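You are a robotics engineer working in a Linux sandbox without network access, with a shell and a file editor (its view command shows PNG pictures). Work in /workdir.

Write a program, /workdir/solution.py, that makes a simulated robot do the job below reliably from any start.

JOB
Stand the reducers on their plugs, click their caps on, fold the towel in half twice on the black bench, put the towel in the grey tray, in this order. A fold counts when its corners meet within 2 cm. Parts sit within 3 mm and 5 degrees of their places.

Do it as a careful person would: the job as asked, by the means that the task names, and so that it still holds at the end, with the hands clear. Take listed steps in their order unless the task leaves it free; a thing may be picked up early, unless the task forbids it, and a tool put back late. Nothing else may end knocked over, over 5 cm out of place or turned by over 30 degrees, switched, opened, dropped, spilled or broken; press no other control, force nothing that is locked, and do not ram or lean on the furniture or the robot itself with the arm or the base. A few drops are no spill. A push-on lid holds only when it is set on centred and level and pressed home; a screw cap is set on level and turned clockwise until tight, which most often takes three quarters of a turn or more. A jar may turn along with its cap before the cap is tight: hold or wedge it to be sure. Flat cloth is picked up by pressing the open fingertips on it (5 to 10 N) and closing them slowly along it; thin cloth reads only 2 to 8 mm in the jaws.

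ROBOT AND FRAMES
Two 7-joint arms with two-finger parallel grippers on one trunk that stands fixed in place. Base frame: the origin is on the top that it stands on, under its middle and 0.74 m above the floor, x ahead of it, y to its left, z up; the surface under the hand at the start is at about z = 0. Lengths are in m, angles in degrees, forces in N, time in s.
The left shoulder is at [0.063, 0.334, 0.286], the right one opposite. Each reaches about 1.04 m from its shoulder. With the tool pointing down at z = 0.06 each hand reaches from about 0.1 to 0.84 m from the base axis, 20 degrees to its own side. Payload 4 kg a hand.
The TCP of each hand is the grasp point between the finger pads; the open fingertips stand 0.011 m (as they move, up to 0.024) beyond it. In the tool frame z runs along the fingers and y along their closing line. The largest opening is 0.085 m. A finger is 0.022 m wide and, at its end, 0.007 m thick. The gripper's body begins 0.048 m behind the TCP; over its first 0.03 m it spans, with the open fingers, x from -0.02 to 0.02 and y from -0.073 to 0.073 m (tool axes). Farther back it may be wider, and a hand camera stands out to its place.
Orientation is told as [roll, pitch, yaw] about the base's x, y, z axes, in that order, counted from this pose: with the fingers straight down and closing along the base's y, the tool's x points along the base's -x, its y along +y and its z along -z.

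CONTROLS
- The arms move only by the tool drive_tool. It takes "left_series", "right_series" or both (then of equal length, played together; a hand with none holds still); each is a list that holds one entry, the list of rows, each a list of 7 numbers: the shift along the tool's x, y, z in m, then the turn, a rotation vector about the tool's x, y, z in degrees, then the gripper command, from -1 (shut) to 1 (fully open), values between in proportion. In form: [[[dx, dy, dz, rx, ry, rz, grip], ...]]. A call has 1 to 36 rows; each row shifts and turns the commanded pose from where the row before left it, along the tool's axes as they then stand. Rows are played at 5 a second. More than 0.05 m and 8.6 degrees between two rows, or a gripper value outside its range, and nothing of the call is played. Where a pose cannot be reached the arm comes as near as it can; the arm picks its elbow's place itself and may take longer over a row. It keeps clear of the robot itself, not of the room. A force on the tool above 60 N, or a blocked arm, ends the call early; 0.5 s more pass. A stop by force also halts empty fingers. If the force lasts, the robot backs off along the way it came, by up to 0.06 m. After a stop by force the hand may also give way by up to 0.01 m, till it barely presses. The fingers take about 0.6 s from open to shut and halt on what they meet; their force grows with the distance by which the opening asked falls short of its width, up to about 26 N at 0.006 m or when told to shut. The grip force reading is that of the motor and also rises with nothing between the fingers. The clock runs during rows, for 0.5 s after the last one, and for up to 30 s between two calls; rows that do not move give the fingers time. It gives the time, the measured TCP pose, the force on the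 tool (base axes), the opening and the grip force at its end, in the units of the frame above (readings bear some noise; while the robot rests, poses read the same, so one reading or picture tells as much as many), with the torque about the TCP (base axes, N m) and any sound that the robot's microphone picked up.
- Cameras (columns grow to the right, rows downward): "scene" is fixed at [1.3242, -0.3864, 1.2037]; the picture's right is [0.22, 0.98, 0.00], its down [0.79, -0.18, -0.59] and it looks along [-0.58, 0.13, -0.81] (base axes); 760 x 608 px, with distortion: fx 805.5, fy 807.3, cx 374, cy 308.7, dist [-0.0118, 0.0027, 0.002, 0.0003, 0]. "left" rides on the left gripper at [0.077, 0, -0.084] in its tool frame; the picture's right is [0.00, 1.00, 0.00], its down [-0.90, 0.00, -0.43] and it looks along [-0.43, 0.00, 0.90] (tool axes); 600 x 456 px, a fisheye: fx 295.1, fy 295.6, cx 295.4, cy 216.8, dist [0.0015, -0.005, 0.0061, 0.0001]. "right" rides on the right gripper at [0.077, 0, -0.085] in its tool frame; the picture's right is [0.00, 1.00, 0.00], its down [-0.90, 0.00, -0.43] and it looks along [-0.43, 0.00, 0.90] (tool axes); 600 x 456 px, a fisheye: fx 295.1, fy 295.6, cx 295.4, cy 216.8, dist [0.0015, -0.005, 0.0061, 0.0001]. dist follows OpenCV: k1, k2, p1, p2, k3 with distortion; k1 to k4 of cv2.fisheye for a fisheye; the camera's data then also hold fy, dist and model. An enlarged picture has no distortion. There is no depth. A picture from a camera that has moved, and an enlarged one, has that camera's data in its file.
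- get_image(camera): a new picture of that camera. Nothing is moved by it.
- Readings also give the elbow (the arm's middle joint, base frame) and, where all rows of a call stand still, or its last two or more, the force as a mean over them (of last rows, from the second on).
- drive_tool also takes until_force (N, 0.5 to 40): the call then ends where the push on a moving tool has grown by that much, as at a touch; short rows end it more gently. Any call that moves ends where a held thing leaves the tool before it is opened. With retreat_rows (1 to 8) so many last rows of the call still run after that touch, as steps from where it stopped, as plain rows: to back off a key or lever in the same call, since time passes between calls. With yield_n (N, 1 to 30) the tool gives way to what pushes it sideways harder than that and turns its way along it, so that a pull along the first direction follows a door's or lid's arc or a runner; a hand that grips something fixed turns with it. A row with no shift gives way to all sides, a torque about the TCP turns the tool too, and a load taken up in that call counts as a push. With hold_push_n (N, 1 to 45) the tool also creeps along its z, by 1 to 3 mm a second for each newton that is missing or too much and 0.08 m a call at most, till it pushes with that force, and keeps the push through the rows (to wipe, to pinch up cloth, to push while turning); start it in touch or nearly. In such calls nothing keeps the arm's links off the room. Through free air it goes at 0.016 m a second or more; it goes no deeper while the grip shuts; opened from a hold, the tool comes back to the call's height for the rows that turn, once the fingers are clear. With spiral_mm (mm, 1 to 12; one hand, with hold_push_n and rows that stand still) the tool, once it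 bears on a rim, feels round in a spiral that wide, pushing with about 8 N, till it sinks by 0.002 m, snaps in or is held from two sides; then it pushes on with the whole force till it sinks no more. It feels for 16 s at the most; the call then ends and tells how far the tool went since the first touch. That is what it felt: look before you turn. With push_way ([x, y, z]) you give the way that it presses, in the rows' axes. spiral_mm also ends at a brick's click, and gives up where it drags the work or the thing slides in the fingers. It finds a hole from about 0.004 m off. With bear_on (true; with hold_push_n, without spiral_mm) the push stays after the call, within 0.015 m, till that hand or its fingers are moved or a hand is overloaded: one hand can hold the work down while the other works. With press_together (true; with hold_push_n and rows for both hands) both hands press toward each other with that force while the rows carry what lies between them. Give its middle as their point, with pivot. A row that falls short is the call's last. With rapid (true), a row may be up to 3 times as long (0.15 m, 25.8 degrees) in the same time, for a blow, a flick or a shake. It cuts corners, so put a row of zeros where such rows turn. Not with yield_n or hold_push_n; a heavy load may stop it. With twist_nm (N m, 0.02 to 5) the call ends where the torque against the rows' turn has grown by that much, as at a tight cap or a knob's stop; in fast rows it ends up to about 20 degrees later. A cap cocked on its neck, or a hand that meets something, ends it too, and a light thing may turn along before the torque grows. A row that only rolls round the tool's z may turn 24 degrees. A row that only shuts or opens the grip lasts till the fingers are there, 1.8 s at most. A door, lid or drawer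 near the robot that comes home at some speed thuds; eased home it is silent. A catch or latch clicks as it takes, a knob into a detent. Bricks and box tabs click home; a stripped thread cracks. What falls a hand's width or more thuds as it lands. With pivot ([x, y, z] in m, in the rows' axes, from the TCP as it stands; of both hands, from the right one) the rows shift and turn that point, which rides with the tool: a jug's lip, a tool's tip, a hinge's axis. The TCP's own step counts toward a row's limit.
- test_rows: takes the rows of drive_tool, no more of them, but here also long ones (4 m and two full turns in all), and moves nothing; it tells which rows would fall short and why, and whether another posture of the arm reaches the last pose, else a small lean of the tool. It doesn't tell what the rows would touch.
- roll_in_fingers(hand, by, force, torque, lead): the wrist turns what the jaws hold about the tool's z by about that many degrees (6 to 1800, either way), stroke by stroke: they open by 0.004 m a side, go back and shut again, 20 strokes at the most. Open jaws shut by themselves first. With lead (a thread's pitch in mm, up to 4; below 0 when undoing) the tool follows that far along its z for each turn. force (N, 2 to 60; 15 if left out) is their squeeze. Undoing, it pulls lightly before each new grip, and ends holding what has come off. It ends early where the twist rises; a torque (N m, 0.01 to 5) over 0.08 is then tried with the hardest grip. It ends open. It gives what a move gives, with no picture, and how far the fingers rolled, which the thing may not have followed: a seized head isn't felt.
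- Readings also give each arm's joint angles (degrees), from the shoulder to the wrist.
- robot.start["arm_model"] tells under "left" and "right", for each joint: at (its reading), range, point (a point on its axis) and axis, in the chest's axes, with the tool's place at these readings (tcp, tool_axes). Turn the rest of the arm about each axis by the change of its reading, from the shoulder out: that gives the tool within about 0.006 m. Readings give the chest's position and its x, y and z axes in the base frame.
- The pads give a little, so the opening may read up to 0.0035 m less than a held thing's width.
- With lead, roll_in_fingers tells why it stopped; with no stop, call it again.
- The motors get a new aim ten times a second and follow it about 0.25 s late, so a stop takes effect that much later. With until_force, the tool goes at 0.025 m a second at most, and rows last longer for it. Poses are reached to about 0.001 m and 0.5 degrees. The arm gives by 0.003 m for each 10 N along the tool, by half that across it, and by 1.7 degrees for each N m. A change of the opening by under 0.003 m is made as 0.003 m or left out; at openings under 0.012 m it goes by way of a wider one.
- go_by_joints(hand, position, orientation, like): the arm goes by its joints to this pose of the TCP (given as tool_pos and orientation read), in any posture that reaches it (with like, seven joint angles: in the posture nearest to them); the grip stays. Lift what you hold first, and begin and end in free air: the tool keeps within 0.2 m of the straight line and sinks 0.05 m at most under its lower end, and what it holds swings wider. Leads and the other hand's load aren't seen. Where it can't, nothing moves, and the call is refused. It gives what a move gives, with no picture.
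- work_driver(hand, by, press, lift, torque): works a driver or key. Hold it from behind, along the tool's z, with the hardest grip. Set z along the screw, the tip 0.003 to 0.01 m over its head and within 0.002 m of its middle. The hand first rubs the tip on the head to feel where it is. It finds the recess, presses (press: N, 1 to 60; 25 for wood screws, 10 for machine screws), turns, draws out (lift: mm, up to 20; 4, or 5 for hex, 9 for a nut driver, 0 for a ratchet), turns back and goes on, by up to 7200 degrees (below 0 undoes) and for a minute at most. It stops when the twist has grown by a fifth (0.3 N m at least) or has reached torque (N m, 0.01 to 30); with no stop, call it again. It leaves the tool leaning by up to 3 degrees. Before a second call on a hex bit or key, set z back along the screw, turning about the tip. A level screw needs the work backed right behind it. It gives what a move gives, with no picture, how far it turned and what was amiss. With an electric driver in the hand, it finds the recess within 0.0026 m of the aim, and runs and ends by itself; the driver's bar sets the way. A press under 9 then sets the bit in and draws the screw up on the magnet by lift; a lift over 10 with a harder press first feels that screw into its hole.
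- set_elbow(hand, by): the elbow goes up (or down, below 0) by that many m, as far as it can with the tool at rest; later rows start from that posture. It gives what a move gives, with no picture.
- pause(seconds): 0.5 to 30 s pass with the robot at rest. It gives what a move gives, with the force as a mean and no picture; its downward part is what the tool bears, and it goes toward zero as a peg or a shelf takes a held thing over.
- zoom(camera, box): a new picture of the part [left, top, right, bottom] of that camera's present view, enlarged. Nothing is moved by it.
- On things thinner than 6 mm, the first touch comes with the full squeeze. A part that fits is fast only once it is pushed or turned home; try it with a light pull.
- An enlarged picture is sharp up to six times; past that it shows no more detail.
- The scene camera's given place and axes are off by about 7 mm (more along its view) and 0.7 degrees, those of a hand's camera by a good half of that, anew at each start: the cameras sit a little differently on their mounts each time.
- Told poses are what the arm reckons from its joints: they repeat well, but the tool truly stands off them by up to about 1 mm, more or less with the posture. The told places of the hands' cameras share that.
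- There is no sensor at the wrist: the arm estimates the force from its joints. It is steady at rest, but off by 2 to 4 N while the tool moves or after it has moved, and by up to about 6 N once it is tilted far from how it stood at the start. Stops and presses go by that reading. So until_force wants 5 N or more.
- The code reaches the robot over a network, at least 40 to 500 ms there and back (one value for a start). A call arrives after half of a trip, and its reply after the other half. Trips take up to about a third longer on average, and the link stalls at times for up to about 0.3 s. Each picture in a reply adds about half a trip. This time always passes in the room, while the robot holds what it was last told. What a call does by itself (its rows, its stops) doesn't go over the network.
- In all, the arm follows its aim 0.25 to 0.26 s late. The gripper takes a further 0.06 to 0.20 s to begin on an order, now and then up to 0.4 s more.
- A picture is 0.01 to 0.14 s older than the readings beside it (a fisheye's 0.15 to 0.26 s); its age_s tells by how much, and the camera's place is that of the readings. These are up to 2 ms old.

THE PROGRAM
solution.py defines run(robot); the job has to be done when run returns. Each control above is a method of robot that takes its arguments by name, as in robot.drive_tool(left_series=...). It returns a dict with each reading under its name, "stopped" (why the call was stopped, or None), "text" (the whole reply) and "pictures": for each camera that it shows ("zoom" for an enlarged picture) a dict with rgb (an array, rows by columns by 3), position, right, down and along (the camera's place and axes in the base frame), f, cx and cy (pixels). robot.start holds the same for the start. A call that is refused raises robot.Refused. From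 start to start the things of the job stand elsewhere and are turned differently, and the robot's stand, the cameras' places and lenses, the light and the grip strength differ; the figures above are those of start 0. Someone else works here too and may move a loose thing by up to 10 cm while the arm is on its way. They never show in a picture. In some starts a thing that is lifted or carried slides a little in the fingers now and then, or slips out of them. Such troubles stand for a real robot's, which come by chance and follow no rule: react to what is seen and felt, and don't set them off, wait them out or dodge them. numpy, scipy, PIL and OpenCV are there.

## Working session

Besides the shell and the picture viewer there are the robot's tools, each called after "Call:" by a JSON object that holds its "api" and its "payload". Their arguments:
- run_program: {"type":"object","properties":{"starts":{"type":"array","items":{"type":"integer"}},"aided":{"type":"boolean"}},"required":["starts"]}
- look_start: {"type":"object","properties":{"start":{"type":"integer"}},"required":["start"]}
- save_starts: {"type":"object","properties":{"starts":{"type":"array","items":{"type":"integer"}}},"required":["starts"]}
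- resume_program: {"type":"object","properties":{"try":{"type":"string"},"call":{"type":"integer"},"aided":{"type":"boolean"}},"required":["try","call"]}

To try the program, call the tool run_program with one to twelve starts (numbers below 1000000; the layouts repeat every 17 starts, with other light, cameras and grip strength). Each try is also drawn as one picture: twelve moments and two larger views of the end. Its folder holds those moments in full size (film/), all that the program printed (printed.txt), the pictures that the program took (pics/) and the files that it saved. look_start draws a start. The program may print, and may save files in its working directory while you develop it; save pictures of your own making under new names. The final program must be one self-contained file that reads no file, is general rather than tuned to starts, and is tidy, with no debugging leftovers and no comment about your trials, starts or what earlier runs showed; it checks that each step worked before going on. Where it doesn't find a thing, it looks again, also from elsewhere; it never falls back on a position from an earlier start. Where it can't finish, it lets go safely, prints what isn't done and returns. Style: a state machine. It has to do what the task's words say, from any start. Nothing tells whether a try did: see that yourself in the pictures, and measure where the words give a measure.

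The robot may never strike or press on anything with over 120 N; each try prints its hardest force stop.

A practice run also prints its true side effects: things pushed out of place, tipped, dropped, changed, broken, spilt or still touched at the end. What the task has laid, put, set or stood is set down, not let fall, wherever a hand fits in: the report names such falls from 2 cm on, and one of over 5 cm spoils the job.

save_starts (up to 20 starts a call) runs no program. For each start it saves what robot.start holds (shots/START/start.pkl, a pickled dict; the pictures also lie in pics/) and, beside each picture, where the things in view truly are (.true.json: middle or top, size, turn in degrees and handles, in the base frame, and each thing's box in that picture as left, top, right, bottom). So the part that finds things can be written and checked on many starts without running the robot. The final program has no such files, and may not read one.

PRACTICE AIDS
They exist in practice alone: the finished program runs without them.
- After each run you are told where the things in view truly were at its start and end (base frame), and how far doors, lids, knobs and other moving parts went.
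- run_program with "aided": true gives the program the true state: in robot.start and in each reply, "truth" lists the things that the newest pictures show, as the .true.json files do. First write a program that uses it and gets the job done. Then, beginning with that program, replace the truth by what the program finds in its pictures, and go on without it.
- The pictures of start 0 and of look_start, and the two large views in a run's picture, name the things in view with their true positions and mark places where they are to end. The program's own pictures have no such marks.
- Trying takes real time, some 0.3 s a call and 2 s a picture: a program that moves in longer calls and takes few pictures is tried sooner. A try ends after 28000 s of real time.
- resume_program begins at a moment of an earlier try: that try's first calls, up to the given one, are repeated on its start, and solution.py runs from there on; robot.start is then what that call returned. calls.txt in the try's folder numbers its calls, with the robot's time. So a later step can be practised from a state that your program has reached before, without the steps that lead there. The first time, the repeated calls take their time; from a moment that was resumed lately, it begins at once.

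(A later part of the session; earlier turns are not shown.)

```bash
cd /workdir; cat dev/src/00_head.py dev/src/05_dbg.py dev/src/10_view.py
```

```text
"""Fits reducers and dust caps on their plate, then folds the towel twice and lays it in the tray.

Lengths are in metres, angles in degrees and places in the robot's base frame. A pose of a hand is
[x, y, z, yaw, lean, side]: the TCP, its turn about the vertical, and its tilt about the closing
line (lean) and across it (side).
"""
import itertools
from dataclasses import dataclass, field

import cv2
import numpy as np
from scipy import ndimage
from scipy.optimize import least_squares, minimize
from scipy.spatial.transform import Rotation

HANDS = ("left", "right")
UP = np.array([0.0, 0.0, 1.0])
TOOL_DOWN = np.diag([-1.0, 1.0, -1.0])
OPEN = 0.085


class Trouble(Exception):
    """A step has not worked; the state machine decides how to go on."""


# ---------------------------------------------------------------- geometry

def fellow(hand):
    return HANDS[1 - HANDS.index(hand)]


def norm(v):
    return np.linalg.norm(v, axis=-1)


def unit(v):
    v = np.asarray(v, float)
    return v / np.maximum(norm(v), 1e-9)[..., None]


def heading(degrees):
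    angle = np.radians(degrees)
    return np.stack([np.cos(angle), np.sin(angle)], -1)


def bearing(v):
    v = np.asarray(v, float)
    return np.degrees(np.arctan2(v[..., 1], v[..., 0]))


def across(v):
    """The plane vector turned by a quarter turn to the left."""
    v = np.asarray(v, float)
    return np.stack([-v[..., 1], v[..., 0]], -1)


def wrap(degrees):
    return (degrees + 180.0) % 360.0 - 180.0


def at_height(xy, z):
    xy = np.asarray(xy, float)[..., :2]
    return np.concatenate([xy, np.broadcast_to(z, xy.shape[:-1])[..., None]], -1)


def grid(*axes):
    return np.stack(np.meshgrid(*axes, indexing="ij"), -1)


def ring(count):
    return heading(np.arange(count) * 360.0 / count)


def tool_axes(pose):
    """The tool's axes, as columns, of one pose or an array of them."""
    pose = np.asarray(pose, float)
    flat = pose.reshape(-1, 6)
    turn = Rotation.from_rotvec(flat[:, 3:4] * UP, degrees=True).as_matrix()
    tilt = Rotation.from_rotvec(flat[:, [5, 4, 3]] * [1, 1, 0], degrees=True).as_matrix()
    return (turn @ TOOL_DOWN @ tilt).reshape(pose.shape[:-1] + (3, 3))


def tool_angles(axes):
    """Yaw, lean and side of a tool with these axes."""
    whole = Rotation.from_matrix(TOOL_DOWN @ axes)
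    quat = whole.as_quat()
    twist = 2 * np.arctan2(quat[2], quat[3])
    side, lean, _ = (Rotation.from_rotvec(-twist * UP) * whole).as_rotvec(degrees=True)
    return np.array([wrap(-np.degrees(twist)), lean, side])


def shifted(pose, by):
    pose = np.array(pose, float)
    pose[..., :len(by)] += by
    return pose


def advanced(pose, by):
    """The pose moved along its own fingers."""
    pose = np.array(pose, float)
    pose[..., :3] += by * tool_axes(pose)[..., 2]
    return pose


def raised(pose, z):
    pose = np.array(pose, float)
    pose[..., 2] = z
    return pose


def tip_reach(width):
    """How far the fingertips stand beyond the TCP at this opening."""
    return np.interp(width, [0, 0.018, 0.035, 0.046, 0.055, 0.07, 0.085],
                     [0.0239, 0.0242, 0.0232, 0.0217, 0.02, 0.0162, 0.0106])


def dbg(*args):
    def fmt(a):
        if isinstance(a, (list, tuple)): return '[' + ' '.join(fmt(b) for b in a) + ']'
        if isinstance(a, np.ndarray): return fmt(a.tolist()) if a.ndim else fmt(a.item())
        if isinstance(a, (float, np.floating)): return ('%.3f' if abs(a) < 1 else '%.1f') % a
        return str(a)
    with open('dbg.txt', 'a') as f: f.write(' '.join(fmt(a) for a in args) + '\n')




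import time as _time
_T0 = _time.time()
def dbg_clock(): return _time.time() - _T0
def dbg_cloth(body, what, camera='scene'):
    r = body.robot.get_image(camera=camera)
    t = [x for x in r.get('truth', []) if x['name'] == 'towel']
    if not t: return
    t = t[0]; c = _C[0] = np.array(t['own_corners'])
    dbg('    [%s]' % what, c, 'sides', norm(c - np.roll(c, -1, 0)), 'diag', norm(c[:2] - c[2:]), 'open', t.get('lies_open'), 'top', t.get('top_z'))
_N = [0]
def dbg_outline(outline):
    _N[0] += 1
    view = outline.view; plan = Plan.around(outline.middle, 0.28, 0.001)
    im = np.ascontiguousarray(np.uint8(np.dstack(plan.lay(view, 0.003, *np.moveaxis(view.rgb, -1, 0)))))
    px = lambda p: np.int32(np.round(plan.cell(p)[..., ::-1]))
    for p, h in zip(px(outline.points[::2]), outline.hidden[::2]): im[np.clip(p[1], 0, 559), np.clip(p[0], 0, 559)] = (255, 0, 0) if h else (255, 255, 0)
    tips = outline.tips()
    for t in tips: cv2.line(im, tuple(px(t.place)), tuple(px(t.place + 0.027 * t.inward)), (255, 0, 255))
    im = np.ascontiguousarray(im[::-1, ::-1])
    for t in tips: cv2.putText(im, '%.1f' % t.flaw, tuple(559 - px(t.place - 0.018 * t.inward) + [-12, 5]), 0, 0.55, (255, 255, 255), 1)
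    for k, c in enumerate(_C[0] if _C[0] is not None else []): cv2.circle(im, tuple(559 - px(c)), 3, (255, 0, 0), -1)
    cv2.imwrite('outline_%02d.png' % _N[0], im[..., ::-1])
    dbg('  outline', _N[0], 'area %.3f' % (outline.area / 0.115), 'hidden', int(outline.hidden.sum()), [(t.place, t.flaw) for t in tips[:6]])
_C = [None]
# ---------------------------------------------------------------- pictures

class View:
    """A picture, its camera and the colour measures that the finders work on."""

    def __init__(self, picture, camera, tool=None):
        self.camera = camera
        self.tool = tool
        self.rgb = picture["rgb"]
        self.told_place = np.array(picture["position"], float)
        u, _, vt = np.linalg.svd(np.array([picture[k] for k in ("right", "down", "along")], float))
        self.told_axes = u @ vt
        self.focal = np.array([picture["f"], picture.get("fy", picture["f"])])
        self.centre = np.array([picture["cx"], picture["cy"]])
        self.fisheye = picture.get("model") == "fisheye"
        self.dist = np.array(picture.get("dist", np.zeros(5)), float)
        self.mount(np.zeros(6))
        self.clear = self._clear_part()
        self._measure_colours()

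    def mount(self, error):
        """Correct the told camera by a shift and a turn in its own axes."""
        self.place = self.told_place + error[:3] @ self.told_axes
        self.axes = cv2.Rodrigues(np.array(error[3:], float))[0].T @ self.told_axes
        return self

    def _bent(self, q):
        """Where the lens puts the camera-frame directions q, in focal lengths."""
        k = self.dist
        if self.fisheye:
            radius = np.hypot(q[..., 0], q[..., 1]) + 1e-12
            angle = np.arctan2(radius, q[..., 2])
            bend = np.polyval([k[3], k[2], k[1], k[0], 1], np.minimum(angle, 1.4) ** 2)
            return q[..., :2] * (angle * bend / radius)[..., None]
        depth = np.maximum(q[..., 2], 1e-3)
        x, y = q[..., 0] / depth, q[..., 1] / depth
        r2 = np.minimum(x * x + y * y, 3.0)
        bend = np.polyval([k[4], k[1], k[0], 1], r2)
        return np.stack([x * bend + 2 * k[2] * x * y + k[3] * (r2 + 2 * x * x),
                         y * bend + k[2] * (r2 + 2 * y * y) + 2 * k[3] * x * y], -1)

    def project(self, points):
        return self._bent((np.asarray(points, float) - self.place) @ self.axes.T) * self.focal + self.centre

    def rays(self, pixels):
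        wanted = (np.asarray(pixels, float) - self.centre) / self.focal
        guess = wanted
        for _ in range(4):
            if self.fisheye:
                angle = norm(guess)
                q = at_height(unit(guess) * np.sin(angle)[..., None], np.cos(angle))
            else:
                q = at_height(guess, 1.0)
            guess = guess + wanted - self._bent(q)
        return unit(q) @ self.axes

    def on_level(self, pixels, z):
        """Where the rays of these pixels meet the level z."""
        rays = self.rays(pixels)
        return (self.place + rays * ((z - self.place[2]) / np.minimum(rays[..., 2], -0.02))[..., None])[..., :2]

    def read(self, image, pixels, outside=0.0):
        """The image's values at these pixels."""
        pixels = np.asarray(pixels, float)
        flat = pixels.reshape(-1, 2).T[::-1]
        return ndimage.map_coordinates(image, flat, output=np.float32, order=1, cval=outside).reshape(pixels.shape[:-1])

    def shows(self, points):
        return self.read(self.clear, self.project(points)) > 0.99

    def pixel_size(self, point):
        return norm(point - self.place) / self.focal[0]

    def _clear_part(self):
        """Ones where the picture shows the room, zeros at its border and on the camera's own hand."""
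        clear = np.zeros(self.rgb.shape[:2], np.uint8)
        clear[3:-3, 3:-3] = 1
        if self.fisheye:
            rows, columns = np.indices(clear.shape)
            clear[np.hypot(columns - self.centre[0], rows - self.centre[1]) > 1.03 * self.focal[0]] = 0
        if self.tool is not None:
            place, axes, width = self.tool
            gap, tip = width / 2, tip_reach(width)
            pad = [(gap - 0.002, tip + 0.003), (gap + 0.010, tip + 0.003), (gap + 0.016, tip - 0.04), (gap - 0.002, tip - 0.04)]
            link = [(gap - 0.001, tip - 0.042), (gap + 0.03, tip - 0.036), (gap / 2 + 0.055, -0.08), (gap / 2, -0.075)]
            palm = [(0.0, -0.06), (0.03, -0.06), (0.06, -0.12), (0.0, -0.12)]
            for sign, (outline, half) in itertools.product((-1, 1), ((pad, 0.014), (link, 0.02), (palm, 0.022))):
                corners = np.array([(x, sign * y, z) for y, z in outline for x in (-half, half)])
                hull = cv2.convexHull(self.project(place + corners @ axes.T).round().astype(np.int32))
                cv2.fillConvexPoly(clear, hull, 0)
        return clear

    def _measure_colours(self):
        """Brightness and four colour measures, free of the picture's colour cast."""
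        rgb = cv2.GaussianBlur(self.rgb.astype(np.float32), (0, 0), 0.6) + 6
        some = rgb[::4, ::4][self.clear[::4, ::4] > 0]
        some = some[(some.min(1) > 35) & (some.max(1) < 250)]
        shares = some / some.mean(1, keepdims=True)
        grey = np.ones(3)
        for spread in (0.2, 0.1, 0.05):
            near = shares[norm(shares - grey) < spread]
            grey = np.median(near, 0) if len(near) > 50 else grey
        r, g, b = np.moveaxis(rgb / grey.astype(np.float32), -1, 0)
        self.bright = (r + g + b) / 3
        level = self.bright + 15
        self.colours = {"red": (r - g - np.maximum(g - b, 0)) / level,
                        "yellow": (np.minimum(r, g) - b - np.abs(r - g) / 2) / level,
                        "green": (g - np.maximum(r, b - 0.3 * np.maximum(b - r, 0))) / level,
                        "blue": (b - np.maximum(r, 2 * g - b)) / level,
                        "pale": (r - b) / level,
                        "bright": np.log(level)}


class Plan:
    """A grid on the bench, on which pictures are laid out as seen from above."""

    def __init__(self, low, high, step):
        self.low, self.step = np.array(low, float), step
        self.places = grid(np.arange(low[0], high[0], step), np.arange(low[1], high[1], step))

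    @classmethod
    def around(cls, middle, half, step):
        return cls(np.array(middle[:2]) - half, np.array(middle[:2]) + half, step)

    def lay(self, view, z, *images):
        pixels = view.project(at_height(self.places, z)).astype(np.float32)
        return [cv2.remap(np.asarray(image, np.float32), pixels, None, cv2.INTER_LINEAR) for image in images]

    def place(self, cells):
        return self.low + np.asarray(cells, float) * self.step

    def cell(self, places):
        return (np.asarray(places, float)[..., :2] - self.low) / self.step

    def read(self, image, places, outside=0.0):
        cells = self.cell(places)
        values = ndimage.map_coordinates(image, cells.reshape(-1, 2).T, output=np.float32, order=1, cval=outside)
        return values.reshape(cells.shape[:-1])

    def peaks(self, score, least, apart):
        size = 2 * int(apart / self.step) + 1
        tops = (score >= cv2.dilate(score, np.ones((size, size), np.uint8))) & (score > least)
        return sorted(((float(score[tuple(c)]), self.place(c)) for c in np.argwhere(tops)), key=lambda peak: -peak[0])

    def ring_match(self, image, valid, radius, sign, soft):
        """For every cell, the share of a circle round it along which the image has an edge.

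        The sign is 1 for a rise outward, -1 for a fall and 0 for either; soft is the
        slope per cell that counts as half an edge.
        """
        slopes = [cv2.Sobel(image, cv2.CV_32F, dx, dy, scale=0.125) for dx, dy in ((0, 1), (1, 0))]
        size = np.hypot(*slopes)
        gx, gy = (slope * (valid > 0.99) / (size + soft) for slope in slopes)
        reach = int(radius / self.step) + 3
        offsets = grid(*[np.arange(-reach, reach + 1.0)] * 2)
        weight = np.exp(-0.5 * ((norm(offsets) - radius / self.step) / 0.7) ** 2)
        nx, ny = np.moveaxis(unit(offsets), -1, 0)
        if sign:
            terms = ((gx, sign * nx), (gy, sign * ny))
        else:
            scale = 1 / np.maximum(np.hypot(gx, gy), 1e-6)
            terms = (((gx * gx - gy * gy) * scale, nx * nx - ny * ny), (2 * gx * gy * scale, 2 * nx * ny))
        return sum(cv2.filter2D(part.astype(np.float32), -1, kernel * weight / weight.sum()) for part, kernel in terms)


@dataclass
class Edges:
    """Points of a model's outline, and the edges that a picture shows beside them."""
    view: View
    points: np.ndarray
    normals: np.ndarray
    pixels: np.ndarray
    sought: int

    def misses(self, points):
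        """Pixels by which the model's points miss their edges when they stand at these places."""
        return np.sum((self.view.project(points) - self.pixels) * self.normals, -1)


def find_edges(view, measure, sign, points, places, normals, reach):
    """Seek an edge of a colour measure within reach pixels of each model point, along its normal."""
    steps = np.arange(-reach - 1.5, reach + 1.6, 0.5)
    start = view.project(places)
    line = start[:, None] + normals[:, None] * steps[:, None]
    visible = view.read(view.clear, line).min(1) > 0.99
    slope = ndimage.gaussian_filter1d(view.read(view.colours[measure], line), 1.3, axis=1, order=1)
    slope = slope * sign if sign else np.abs(slope)
    best = 2 + (slope * np.exp(-0.5 * (steps / (1.2 * reach)) ** 2))[:, 2:-2].argmax(1)
    before, top, after = (slope[np.arange(len(best)), best + k] for k in (-1, 0, 1))
    offset = steps[best] + np.clip(0.25 * (before - after) / np.minimum(before - 2 * top + after, -1e-9), -0.5, 0.5)
    good = visible & (top > 0.012) & (np.abs(offset) < reach)
    return Edges(view, points[good], normals[good], (start + normals * offset[:, None])[good], int(visible.sum()))


def round_outline(view, circles, foot, axes):
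    """Points and normals of the outline of a round body, given by (radius, height) circles."""
    points = np.concatenate([at_height(radius * ring(96), height) for radius, height in circles])
    normals = ring(40)
    return points[np.argmax(view.project(foot + points @ axes.T) @ normals.T, 0)], normals


def fit_edges(edges, placed, guess, spread):
    """The parameters that lay the outlines on their edges, and the share of the outlines that then fits.

    placed(parameters, points) tells where model points stand; spread is how far each
    parameter is expected to lie from the guess.
    """
    guess, spread = np.asarray(guess, float), np.asarray(spread, float)

    def misses(parameters):
        return np.concatenate([e.misses(placed(parameters, e.points)) for e in edges])

    steps = least_squares(lambda s: np.r_[misses(guess + s * spread), 0.5 * s], np.zeros(len(guess)),
                          loss="soft_l1", f_scale=0.4, max_nfev=20).x
    found = guess + steps * spread
    return found, np.sum(np.abs(misses(found)) < 1.2) / max(sum(e.sought for e in edges), 30)
```

```bash
cd /workdir; cat dev/src/50_towel.py dev/src/60_fold.py
```

```text
# ---------------------------------------------------------------- working the towel

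SIDES = {"left": 1.0, "right": -1.0}
BACK_TO_BACK = {"left": 180.0, "right": 0.0}
CLOSE = 0.2
CORNER_INSET = 0.027
HELD_WIDTH = 0.0004


@dataclass
class Pinch:
    """Where the fingertips gather cloth, the direction in which they close, and their opening before and after."""
    place: np.ndarray
    closing: float
    opening: float = 0.044
    gathered: float = 0.013
    level: float = 0.002
    force: float = 6.0

    @classmethod
    def at_tip(cls, tip):
        return cls(tip.place + CORNER_INSET * tip.inward, bearing(tip.inward) + 90, level=0.004)


@dataclass
class Drape:
    """Cloth between two hands: their gap, and its corners once it is laid, ahead of and beside their middle."""
    gap: float
    corners: np.ndarray
    to_fold: bool = False

    @classmethod
    def of(cls, gap, hang, lead, front, back, to_fold=False):
        return cls(gap, np.array([[-hang, -back / 2], [lead, -front / 2], [lead, front / 2], [-hang, back / 2]]), to_fold)

    @property
    def hang(self):
        return -self.corners[0, 0]


def border(corners, count=6):
    """Points along the sides of a polygon, and its middle."""
    return np.concatenate([*np.linspace(corners, np.roll(corners, -1, 0), count, endpoint=False), [corners.mean(0)]])


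def long_side_first(corners):
    sides = norm(np.roll(corners, -1, 0) - corners)
    return np.roll(corners, -int(sides[1::2].sum() > sides[::2].sum()), 0)


def fold_pinches(corners, insets=(0.011, 0.011), **how):
    """The pinches at the middles of a rectangle's long sides, by which it is lifted to fold it."""
    corners = long_side_first(corners)
    middles = (corners[[0, 2]] + corners[[1, 3]]) / 2
    line = unit(middles[1] - middles[0])
    return [Pinch(middles[0] + insets[0] * line, bearing(line) + 90, **how), Pinch(middles[1] - insets[1] * line, bearing(line) + 90, **how)]


class Cloth:
    """Takes, carries and lays cloth with one hand or two."""

    def __init__(self, body, room):
        self.body, self.room = body, room
        self.hands = []
        self.turns = {}
        between = np.arange(*sorted(in_frame(room.brink, thing)[0] for thing in (room.plate, room.tray)), 0.015)
        places = on_bench(room.brink, grid(between, np.arange(0.015, 0.5, 0.015)).reshape(-1, 2))
        self.places = places[room.clearance(places) > 0.01]
        widest = between[room.clearance(on_bench(room.brink, grid(between, [0.26])[:, 0])).argmax()]
        self.home = np.r_[on_bench(room.brink, [widest, 0.13]), wrap(room.brink[2])]

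    # ------------------------------------------------------------ planning

    def pinch_poses(self, hand, pinch, other, yaws=None):
        """The easiest pose for the pinch at each yaw, by default with the camera to either side, and its strain."""
        middle = self.body.middle_yaw(hand, pinch.place)
        options = grid(yaws or middle + (pinch.closing - 90 - middle) % 180 + [-180, 0], np.arange(-36.0, 37.0, 4.0))
        heights = pinch.level + 0.011 * np.sin(np.radians(np.abs(options[..., 1])))
        poses = np.concatenate([at_height(np.broadcast_to(pinch.place, options.shape), heights), options, 0 * options[..., :1]], -1)
        poses = advanced(poses, -tip_reach(pinch.opening))
        strains = self.room.strain(hand, poses, pinch.opening, other=other) + np.abs(options[..., 1]) / 4
        return [(row[strain.argmin()], strain.min()) for row, strain in zip(poses, strains)]

    def pair_options(self, pinches):
        """The ways to make two pinches at once, the easiest first: strain, and for each hand its pinch and pose."""
        room, found = self.room, []
        for shared in (dict(zip(HANDS, pinches)), dict(zip(HANDS, pinches[::-1]))):
            line = shared["left"].place - shared["right"].place
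            angle, width = self.pair_angle(line), shared["left"].opening
            choices = [self.pinch_poses(hand, shared[hand], room.park_pose(fellow(hand)), [angle + BACK_TO_BACK[hand]] if norm(line) < CLOSE else None)
                       for hand in HANDS]
            for (left, left_strain), (right, right_strain) in itertools.product(*choices):
                poses = {"left": left, "right": right}
                gap = room.gaps("left", np.array([left, shifted(left, [0, 0, 0.06])]), width, other=right)[0].min()
                crowded = max(min(room.gaps("left", left, width, other=room.park_pose("right"))[0], 0.02) - gap, 0.0)
                strain = left_strain + right_strain + 400 * crowded + 100 * (gap < 0) + ((angle - self.home[2]) / 70) ** 4
                for hand in HANDS:
                    strain += ((poses[hand][3] + self.home[2] - angle - self.body.middle_yaw(hand, self.home)) / 150) ** 8
                found.append((strain, shared, poses))
        return sorted(found, key=lambda option: option[0])

    def rough_strain(self, left, right):
        """A quick guess at the strain of pinching at these places."""
        strain, angle = 0.0, self.pair_angle(left - right)
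        for hand, places in zip(HANDS, (left, right)):
            wound = (angle + BACK_TO_BACK[hand] - self.body.middle_yaw(hand, places)) * (norm(left - right) < CLOSE)
            strain += np.abs(self.body.tilt(hand, at_height(places, 0.05))) / 4 + (wound / 145) ** 8 + 100 * (np.abs(wound) > 190)
        return strain + ((angle - self.home[2]) / 70) ** 4

    def pair_angle(self, line):
        """The direction of a line from the right hand to the left, within half a turn of the bench's edge."""
        return self.home[2] + wrap(bearing(line) - self.home[2])

    def turns_of(self, poses):
        """Each hand's yaw against the line between the hands."""
        tips = {hand: advanced(poses[hand], tip_reach(0.0)) for hand in HANDS}
        return {hand: poses[hand][3] - self.pair_angle(tips["left"] - tips["right"]) for hand in HANDS}

    def pair_tips(self, spans, hand):
        """A hand's fingertips for spans, which are [x, y, z, angle, gap] of the line between the two hands."""
        return at_height(spans[..., :2] + SIDES[hand] * spans[..., 4:] / 2 * heading(spans[..., 3]), spans[..., 2])

    def pair_poses(self, spans, turns):
        return {hand: self.body.holding_poses(hand, self.pair_tips(spans, hand), spans[..., 3] + turns[hand]) for hand in HANDS}

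    def lay_spans(self, ends, sense, drape, drag):
        """The spans of lays that end at these [x, y, way]; sense is 1 where the left hand is to the right of the way."""
        hang = drape.hang
        steps = np.array([(hang + drag + 0.02, hang + 0.03), (hang + drag - 0.03, hang - 0.02), (0.02 + drag / 2, 0.03), (0.0, 0.008)])
        spans = np.zeros((len(ends), len(steps), 5))
        spans[..., :2] = on_bench(ends[:, None], steps[:, :1] * [-1, 0])
        spans[..., 2], spans[..., 3], spans[..., 4] = steps[:, 1], ends[:, 2:] - 90 * sense, drape.gap
        return spans

    def edge_spans(self, ends, drape):
        """The spans of lays that draw the hanging cloth in over the bench's front edge."""
        spans = self.lay_spans(ends, 1, drape, 0.0)
        spans[:, :2, :2] = on_bench(ends, (in_frame(self.room.brink, ends)[:, 1:] + 0.04) * [-1, 0])[:, None]
        spans[:, 1:3, 2] = 0.012
        return spans

    def plan_lay(self, drape, turns, senses, drag=0.04, over_edge=False):
        """The strain, the end [x, y, way] and the spans of the easiest lay."""
        body, room = self.body, self.room
        rim = border(drape.corners)
        swept = np.linspace(drape.corners[0], drape.corners[3], 6) - [drag + 0.02, 0]
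        pinches = fold_pinches(drape.corners) if drape.to_fold else []
        found = []
        for sense, turn in itertools.product(senses, [0.0] if over_edge else np.arange(-90.0, 91.0, 7.5)):
            ends = np.c_[self.places, np.full(len(self.places), self.home[2] + turn + 90 * sense)]
            clear = room.clearance(on_bench(ends[:, None], rim)).min(1)
            roomy = np.argsort(norm(ends[:, :2] - self.home[:2]) - 20 * np.minimum(clear, 0.04))[:200]
            ends, clear = ends[roomy], clear[roomy]
            spans = self.edge_spans(ends, drape) if over_edge else self.lay_spans(ends, sense, drape, drag)
            behind = room.clearance(on_bench(ends[:, None], swept), overhang=0.03).min(1)
            cost = 60 * np.maximum(0.05 - clear, 0) + 400 * np.maximum(0.015 - clear, 0) + 150 * np.maximum(0.01 - behind, 0) * (not over_edge)
            cost += 3 * norm(ends[:, :2] - self.home[:2]) + (turn / 80) ** 2
            for hand in HANDS:
                tips = self.pair_tips(spans, hand)
                wound = np.abs(spans[..., 3] + turns[hand] - body.middle_yaw(hand, tips)).max(1)
                balls, radii, _ = room.balls(hand, body.holding_poses(hand, tips[:, -1], spans[:, -1, 3] + turns[hand]), 0.03)
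                crowded = np.maximum(0.03 - (room.to_leaflet(balls) - radii).min(1), 0)
                cost += (np.abs(body.tilt(hand, tips)).max(1) / 25) ** 3 + (wound / 140) ** 8 + 400 * crowded
            if pinches:
                first, second = (on_bench(ends, pinch.place) for pinch in pinches)
                cost += np.minimum(self.rough_strain(first, second), self.rough_strain(second, first)) / 2
            found.append((cost.min(), ends[cost.argmin()], spans[cost.argmin()]))
        best = None
        for cost, end, spans in sorted(found, key=lambda lay: lay[0])[:10]:
            if best and best[0] < cost:
                break
            poses = self.pair_poses(np.r_[spans, spans[1:3].mean(0, keepdims=True)], turns)
            for hand in HANDS:
                gap, slack = room.gaps(hand, poses[hand], 0.03, other=poses[fellow(hand)])
                cost += 400 * max(0.015 - gap.min(), 0) + 100 * (min(gap.min(), slack.min()) < 0)
            if pinches:
                cost += self.pair_options(fold_pinches(on_bench(end, drape.corners)))[0][0] / 2
            if best is None or cost < best[0]:
                best = cost, end, spans
        return best

    # ------------------------------------------------------------ doing

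    def held_by(self):
        return [hand for hand in self.hands if self.body.width(hand) > HELD_WIDTH]

    def check_hold(self):
        if self.held_by() != self.hands:
            raise Trouble("the towel has slipped out of the fingers")

    def hover(self, pinches, poses):
        for hand in sorted(poses, reverse=True):
            self.room.travel(hand, shifted(poses[hand], [0, 0, 0.07]), 0.13, pinches[hand].opening)

    def pinch(self, pinches, poses):
        """Gather cloth under the fingertips, and squeeze it only once they are off the bench; returns the hands that have it."""
        body, force = self.body, min(pinches[hand].force for hand in poses)
        body.move({hand: shifted(pose, [0, 0, 0.018]) for hand, pose in poses.items()}, speed=0.15)
        body.move(poses, speed=0.06)
        body.stay(poses, 4, hold_push_n=force)
        dbg('  pressed', *[x for h in poses for x in (h[0], body.pose(h), body.force(h))])
        body.grip({hand: pinches[hand].gathered for hand in poses}, rows=5, hold_push_n=force, rest=0)
        body.move({hand: shifted(body.pose(hand), [0, 0, 0.006]) for hand in poses}, rest=0)
        body.grip({hand: 0.0 for hand in poses}, rest=0)
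        body.move({hand: shifted(body.pose(hand), [0, 0, 0.012]) for hand in poses}, speed=0.1, rest=0)
        got = [hand for hand in poses if body.width(hand) > HELD_WIDTH]
        dbg('  pinched', got, [body.width(h) * 1e3 for h in poses])
        self.hands = [hand for hand in HANDS if hand in self.hands + got]
        if len(self.hands) == 2:
            self.turns = self.turns_of({hand: body.pose(hand) for hand in HANDS})
        return got

    def span(self):
        left, right = (self.body.tips(hand) for hand in HANDS)
        return np.r_[(left + right) / 2, self.pair_angle(left - right), norm((left - right)[:2])]

    def carry(self, spans, speed=0.12, **options):
        """Take the line between the two hands through these spans."""
        track = [self.span()]
        for span in np.atleast_2d(spans):
            step = span - track[-1]
            length = norm(step[:3]) + abs(np.radians(step[3]) * span[4] / 2) + abs(step[4]) / 2
            track += list(np.linspace(track[-1], span, 1 + max(1, int(np.ceil(length / (0.2 * speed)))))[1:])
        stopped = self.body.move(self.pair_poses(np.array(track[1:]), self.turns), speed=1.5 * speed, **options)
        dbg('  carried', self.span(), 'miss', (self.span() - track[-1]) * [1e3, 1e3, 1e3, 1, 1e3], [self.body.width(h) * 1e3 for h in HANDS], stopped)
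        self.check_hold()
        return stopped

    def draw(self, hand, tips, yaws, speed=0.12):
        """Take one hand's fingertips through these points, at these yaws."""
        track = [np.r_[self.body.tips(hand), self.body.pose(hand)[3]]]
        for goal in np.c_[tips, yaws]:
            length = max(norm(goal[:3] - track[-1][:3]) / (0.2 * speed), abs(goal[3] - track[-1][3]) / 7, 1)
            track += list(np.linspace(track[-1], goal, 1 + int(np.ceil(length)))[1:])
        track = np.array(track[1:])
        stopped = self.body.move({hand: self.body.holding_poses(hand, track[:, :3], track[:, 3])}, speed=1.5 * speed)
        dbg('  drawn', self.body.pose(hand), 'miss', (self.body.tips(hand) - track[-1, :3]) * 1e3, self.body.width(hand) * 1e3, stopped)
        self.check_hold()

    def lay(self, spans, opening=0.03, speed=0.1):
        """Lift the cloth until it hangs, take it to the first of these spans, and lay it along the others."""
        span = self.span()
        self.carry([np.r_[span[:2], 0.8 * spans[0, 2], span[3], spans[0, 4]], spans[0]], speed=0.14, rest=4)
        dbg_cloth(self.body, 'hang')
        self.carry(spans[1:], speed=speed)
        dbg_cloth(self.body, 'laid')
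        self.release(HANDS, opening)
        dbg_cloth(self.body, 'free')

    def release(self, hands, opening):
        body, self.hands = self.body, [hand for hand in self.hands if hand not in hands]
        body.grip({hand: opening for hand in hands})
        body.move({hand: [shifted(body.pose(hand), [0, 0, rise]) for rise in (0.03, 0.1)] for hand in hands}, speed=0.14, rest=0)


SHAPES = (np.array([0.393, 0.2935]), np.array([0.294, 0.196]), np.array([0.198, 0.151]))


class Folder:
    """Spreads the towel, folds it and draws it into the tray."""

    def __init__(self, body, room):
        self.body, self.room = body, room
        self.cloth = Cloth(body, room)
        self.outline = None
        self.expected = on_bench(self.cloth.home, [0.0, 0.12])
        self.folds = 0
        self.crease = None

    # ------------------------------------------------------------ seeing it

    def look(self, hand, place, height):
        """The towel's outline, seen from above this place; the hand stands back, so that its fingers hide nothing."""
        place = place[:2] + 0.15 * height * unit(self.body.shoulder[hand][:2] - place[:2])
        return Outline.find(self.room.look(hand, place, height))

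    def survey(self):
        """Look at the whole towel, with both hands off it."""
        self.room.park("left")
        place = self.expected
        for height in (0.3 - 0.04 * self.folds, 0.36, 0.4):
            outline = self.look("right", place, height)
            if outline is not None and not outline.hidden.any():
                break
            other = outline or Outline.find(self.body.view("scene"))
            place = place if other is None else other.middle
        if outline is None:
            raise Trouble("the towel is nowhere to be seen")
        self.outline, self.expected = outline, outline.middle
        dbg_cloth(self.body, 'survey')
        dbg_outline(outline)

    def misfit(self):
        """By how much the outline differs from the shape that the towel should have by now."""
        corners, stray = self.outline.corners()
        sides = norm(np.roll(corners, -1, 0) - corners) - np.tile(SHAPES[self.folds], 2)
        diagonals = norm(corners[:2] - corners[2:])
        dbg('  shape', self.folds, 'sides', sides * 1e3, 'skew', (diagonals[0] - diagonals[1]) * 1e3, 'stray', stray * 1e3, corners)
        return max(stray, np.abs(sides).max() / 1.5, abs(diagonals[0] - diagonals[1]) / 2)

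    def edges(self):
        """Pairs of tips that look like the ends of one of the towel's edges, each with its doubt."""
        outline, found = self.outline, []
        for first, second in itertools.permutations(outline.tips(), 2):
            chord = second.place - first.place
            between = outline.stretch(first.index, 0.0, (second.index - first.index) % len(outline.points) * outline.STEP)
            bow = np.abs((between - first.place) @ across(unit(chord))).max()
            short = SHAPES[0] - norm(chord)
            off = np.where(short > 0, short / 0.02, -short / 0.005).min()
            doubt = min(first.flaw, 4.0) + min(second.flaw, 4.0) + bow / 0.01 + off
            if doubt < 10:
                found.append((doubt, first, second))
        return sorted(found, key=lambda edge: edge[0])

    # ------------------------------------------------------------ spreading it

    def choose_edge(self):
        """The plan for lifting the towel by the best of its edges and laying it out again, if any is to be seen."""
        cloth, best = self.cloth, None
        for doubt, first, second in self.edges()[:4]:
            chord = second.place - first.place
            width, length = SHAPES[0][::1 if norm(chord) > 0.33 else -1]
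            pair = [Pinch.at_tip(first), Pinch.at_tip(second)]
            drape = Drape.of(norm(pair[0].place - pair[1].place) - 0.004, length - 0.02, 0.02, width, width, to_fold=True)
            for strain, pinches, poses in cloth.pair_options(pair)[:2]:
                if best is None or doubt + strain / 4 < best[0]:
                    sense = np.sign((pinches["right"].place - pinches["left"].place) @ chord)
                    cost = doubt + (strain + cloth.plan_lay(drape, cloth.turns_of(poses), [sense])[0]) / 4
                    dbg('  edge', first.place, second.place, norm(chord), 'doubt', doubt, 'strain', strain, 'cost', cost, sense)
                    if best is None or cost < best[0]:
                        best = cost, pinches, poses, drape, sense
        return best[1:] if best and best[0] < 16 else None

    def take_tip(self, tips, hands, worth):
        """Pinch the best of these tips with one of these hands; returns that hand."""
        body, cloth = self.body, self.cloth
        options = []
        for tip, hand in itertools.product(tips, hands):
            other = body.pose(fellow(hand)) if cloth.hands else self.room.park_pose(fellow(hand))
            options += [(strain / 3 - worth(tip, hand, pose), tip, hand, pose)
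                        for pose, strain in cloth.pinch_poses(hand, Pinch.at_tip(tip), other) if strain < 100]
        if not options:
            raise Trouble("no tip of the towel can be reached")
        cost, tip, hand, pose = min(options, key=lambda option: option[0])
        dbg('  tip', hand, tip.place, tip.flaw, cost, pose)
        if not cloth.hands:
            self.room.park(fellow(hand))
        self.take({hand: Pinch.at_tip(tip)}, {hand: pose})
        return hand

    def take(self, pinches, poses):
        """Make these pinches; a hand that gets no cloth tries again, wider and farther in."""
        cloth = self.cloth
        cloth.hover(pinches, poses)
        for hand in poses:
            dbg_cloth(self.body, 'hover', hand)
        for attempt in range(3):
            got = cloth.pinch(pinches, poses)
            for hand in poses:
                dbg_cloth(self.body, 'pinch', hand)
            poses = {hand: pose for hand, pose in poses.items() if hand not in got}
            if not poses:
                return
            for hand in poses:
                pinches[hand].opening += 0.008
                poses[hand] = shifted(poses[hand], 0.005 * unit(self.outline.middle - poses[hand][:2]))
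            self.body.move({hand: shifted(pose, [0, 0, 0.03]) for hand, pose in poses.items()}, openings={hand: pinches[hand].opening for hand in poses})
        raise Trouble("the fingers get no hold of the towel")

    def draw_out(self, hand):
        """Let the towel hang from this hand and lay it out lengthwise, with the hand still holding it."""
        body, cloth, home = self.body, self.cloth, self.cloth.home
        way = SIDES[hand] * heading(home[2])
        start = home[:2] - way * min((0.13, 0.08, 0.03), key=lambda back: max(body.tilt(hand, at_height(home[:2] - back * way, 0.47)), 40) - back)
        yaws = home[2] + 180.0 * np.arange(-2, 3)
        yaw = yaws[np.abs(yaws - body.middle_yaw(hand, home)).argmin()]
        cloth.draw(hand, [at_height((body.tips(hand)[:2] + start) / 2, 0.3), at_height(start, 0.47)], [yaw, yaw], speed=0.15)
        dbg_cloth(body, 'hung')
        cloth.draw(hand, [at_height(start + 0.4 * way, 0.09)], [yaw])
        self.expected = start + 0.1 * way

    def take_far_end(self, holder):
        """With the free hand, take the end of the drawn-out towel that is farthest from the other, which is a corner."""
        body, held = self.body, self.body.tips(holder)[:2]
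        self.outline = self.look(fellow(holder), self.expected, 0.22)
        dbg_cloth(body, 'drawn')
        if self.outline is None:
            raise Trouble("the towel's far end isn't seen")
        dbg_outline(self.outline)

        def worth(tip, hand, pose):
            wound = pose[3] - body.middle_yaw(hand, self.cloth.home)
            return norm(tip.place - held) / 0.015 - min(tip.flaw, 4.0) - (wound / 120) ** 4

        self.take_tip(self.outline.tips(), [fellow(holder)], worth)

    def lay_by_diagonal(self):
        """Get hold of two opposite corners, and lay the towel down by them, so that its edges show."""
        cloth = self.cloth
        hand = self.take_tip(self.outline.tips(), HANDS, lambda tip, hand, pose: -min(tip.flaw, 6.0))
        for last in (False, False, True):
            self.draw_out(hand)
            self.take_far_end(hand)
            gap = cloth.span()[4] + 0.04
            dbg('  length', gap)
            if gap > 0.35 or last:
                break
            cloth.draw(hand, [at_height(self.body.tips(hand), 0.04)], [self.body.pose(hand)[3]])
            cloth.release([hand], 0.05)
            self.room.park(hand)
            hand = fellow(hand)
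        self.lay(Drape.of(gap, 0.25, 0.02, gap + 0.05, 0.22), (1, -1))

    def lay(self, drape, senses, opening=0.03, over_edge=False):
        cost, end, spans = self.cloth.plan_lay(drape, self.cloth.turns, senses, over_edge=over_edge)
        dbg('  lay', cost, end, drape.gap)
        self.expected, self.crease = on_bench(end, drape.corners.mean(0)), end[:2]
        self.cloth.lay(spans, opening, speed=0.08 if over_edge else 0.1)

    # ------------------------------------------------------------ folding it

    def long_middles(self):
        """The outline's corners, so ordered that the first side is the long one nearest to the last fold."""
        corners = self.outline.corners()[0]
        near, far = (norm(corners[k:k + 2].mean(0) - self.crease) for k in (0, 2)) if self.folds else (0, 1)
        return np.roll(corners, 2 * int(far < near), 0)

    def fold(self):
        """Lift the towel by the middles of its long sides, so that its halves hang together, and lay it down."""
        cloth, second = self.cloth, self.folds == 1
        corners = self.long_middles()
        pinches = fold_pinches(corners, (0.012, 0.017), opening=0.052, gathered=0.014) if second else fold_pinches(corners)
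        length, width = SHAPES[self.folds]
        lead = 0.026 if second else 0.018
        drape = Drape.of(norm(pinches[0].place - pinches[1].place) + (0.0 if second else 0.002), length / 2 - lead, lead, width, width, to_fold=not second)
        plans = []
        for strain, shared, poses in cloth.pair_options(pinches)[:3]:
            if not plans or strain < min(plans)[0]:
                cost, end, spans = cloth.plan_lay(drape, cloth.turns_of(poses), [1] if second else [1, -1], over_edge=second)
                plans.append((strain + cost, np.sign(wrap(end[2] - spans[0, 3])), shared, poses))
        cost, sense, shared, poses = min(plans, key=lambda plan: plan[0])
        dbg('  fold', [p[0] for p in plans], sense, poses['left'], poses['right'])
        if not second:
            lag = -sense * 0.002 * across(unit(shared["left"].place - shared["right"].place))
            poses = {hand: shifted(pose, lag) for hand, pose in poses.items()}
        self.take(shared, poses)
        self.lay(drape, [sense], 0.04 if second else 0.03, over_edge=second)
        self.folds += 1

    # ------------------------------------------------------------ putting it away

    def route(self, start, way):
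        """[x, y, z, direction] of the grip that draws the folded towel from here to the tray, over its rim and into it."""
        tray = self.room.tray[:2]
        middle = on_bench(start, [-0.063, 0.0])
        shares = np.linspace(0.0, 1.0, 9)
        ways = start[2] + np.minimum(1.4 * shares, 1.0) * wrap(way - start[2])
        places = middle + shares[:, None] * (tray - 0.24 * heading(way) - middle) + 0.063 * heading(ways)
        steps = np.array([(-0.14, 0.05), (-0.05, 0.05), (0.03, 0.035), (0.068, 0.014)])
        return np.r_[np.c_[places, np.full(len(places), 0.015), ways],
                     np.c_[tray + steps[:, :1] * heading(way), steps[:, 1], np.full(len(steps), ways[-1])]]

    def stow(self):
        """Take the folded towel by its thick edge and draw it into the tray."""
        body, room, cloth = self.body, self.room, self.cloth
        corners = self.long_middles()
        outward = -across(unit(corners[1] - corners[0]))
        start = np.r_[corners[:2].mean(0) - 0.012 * outward, bearing(outward)]
        pinch = Pinch(start[:2], start[2], opening=0.05, gathered=0.018, level=0.005, force=5.0)
        rim = border(Drape.of(0.0, 0.14, 0.012, 0.2, 0.2).corners)
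        plans = []
        for hand in HANDS:
            away = room.park_pose(fellow(hand))
            for (pose, strain), way in itertools.product(cloth.pinch_poses(hand, pinch, away), room.tray[2] + np.arange(0, 360, 90)):
                route = self.route(start, way)
                clear = room.clearance(on_bench(route[:9, None, [0, 1, 3]], rim)).min()
                route[:, 3] += pose[3] - start[2]
                poses = body.holding_poses(hand, route[:, :3], route[:, 3])
                cost = strain + room.strain(hand, poses, 0.04, other=away).max() + norm(poses[:, 4:]).max() / 4 + 600 * max(0.02 - clear, 0)
                plans.append((cost + abs(wrap(way - start[2])) / 90, hand, pose, route))
        cost, hand, pose, route = min(plans, key=lambda plan: plan[0])
        dbg('  stow', sorted(p[0] for p in plans)[:3], hand, pose, route[-1])
        room.park(fellow(hand))
        self.take({hand: pinch}, {hand: pose})
        cloth.draw(hand, route[:9, :3], route[:9, 3], speed=0.08)
        dbg_cloth(body, 'lined')
        cloth.draw(hand, route[9:, :3], route[9:, 3], speed=0.08)
        cloth.release([hand], 0.04)
        self.expected = room.tray[:2]
```

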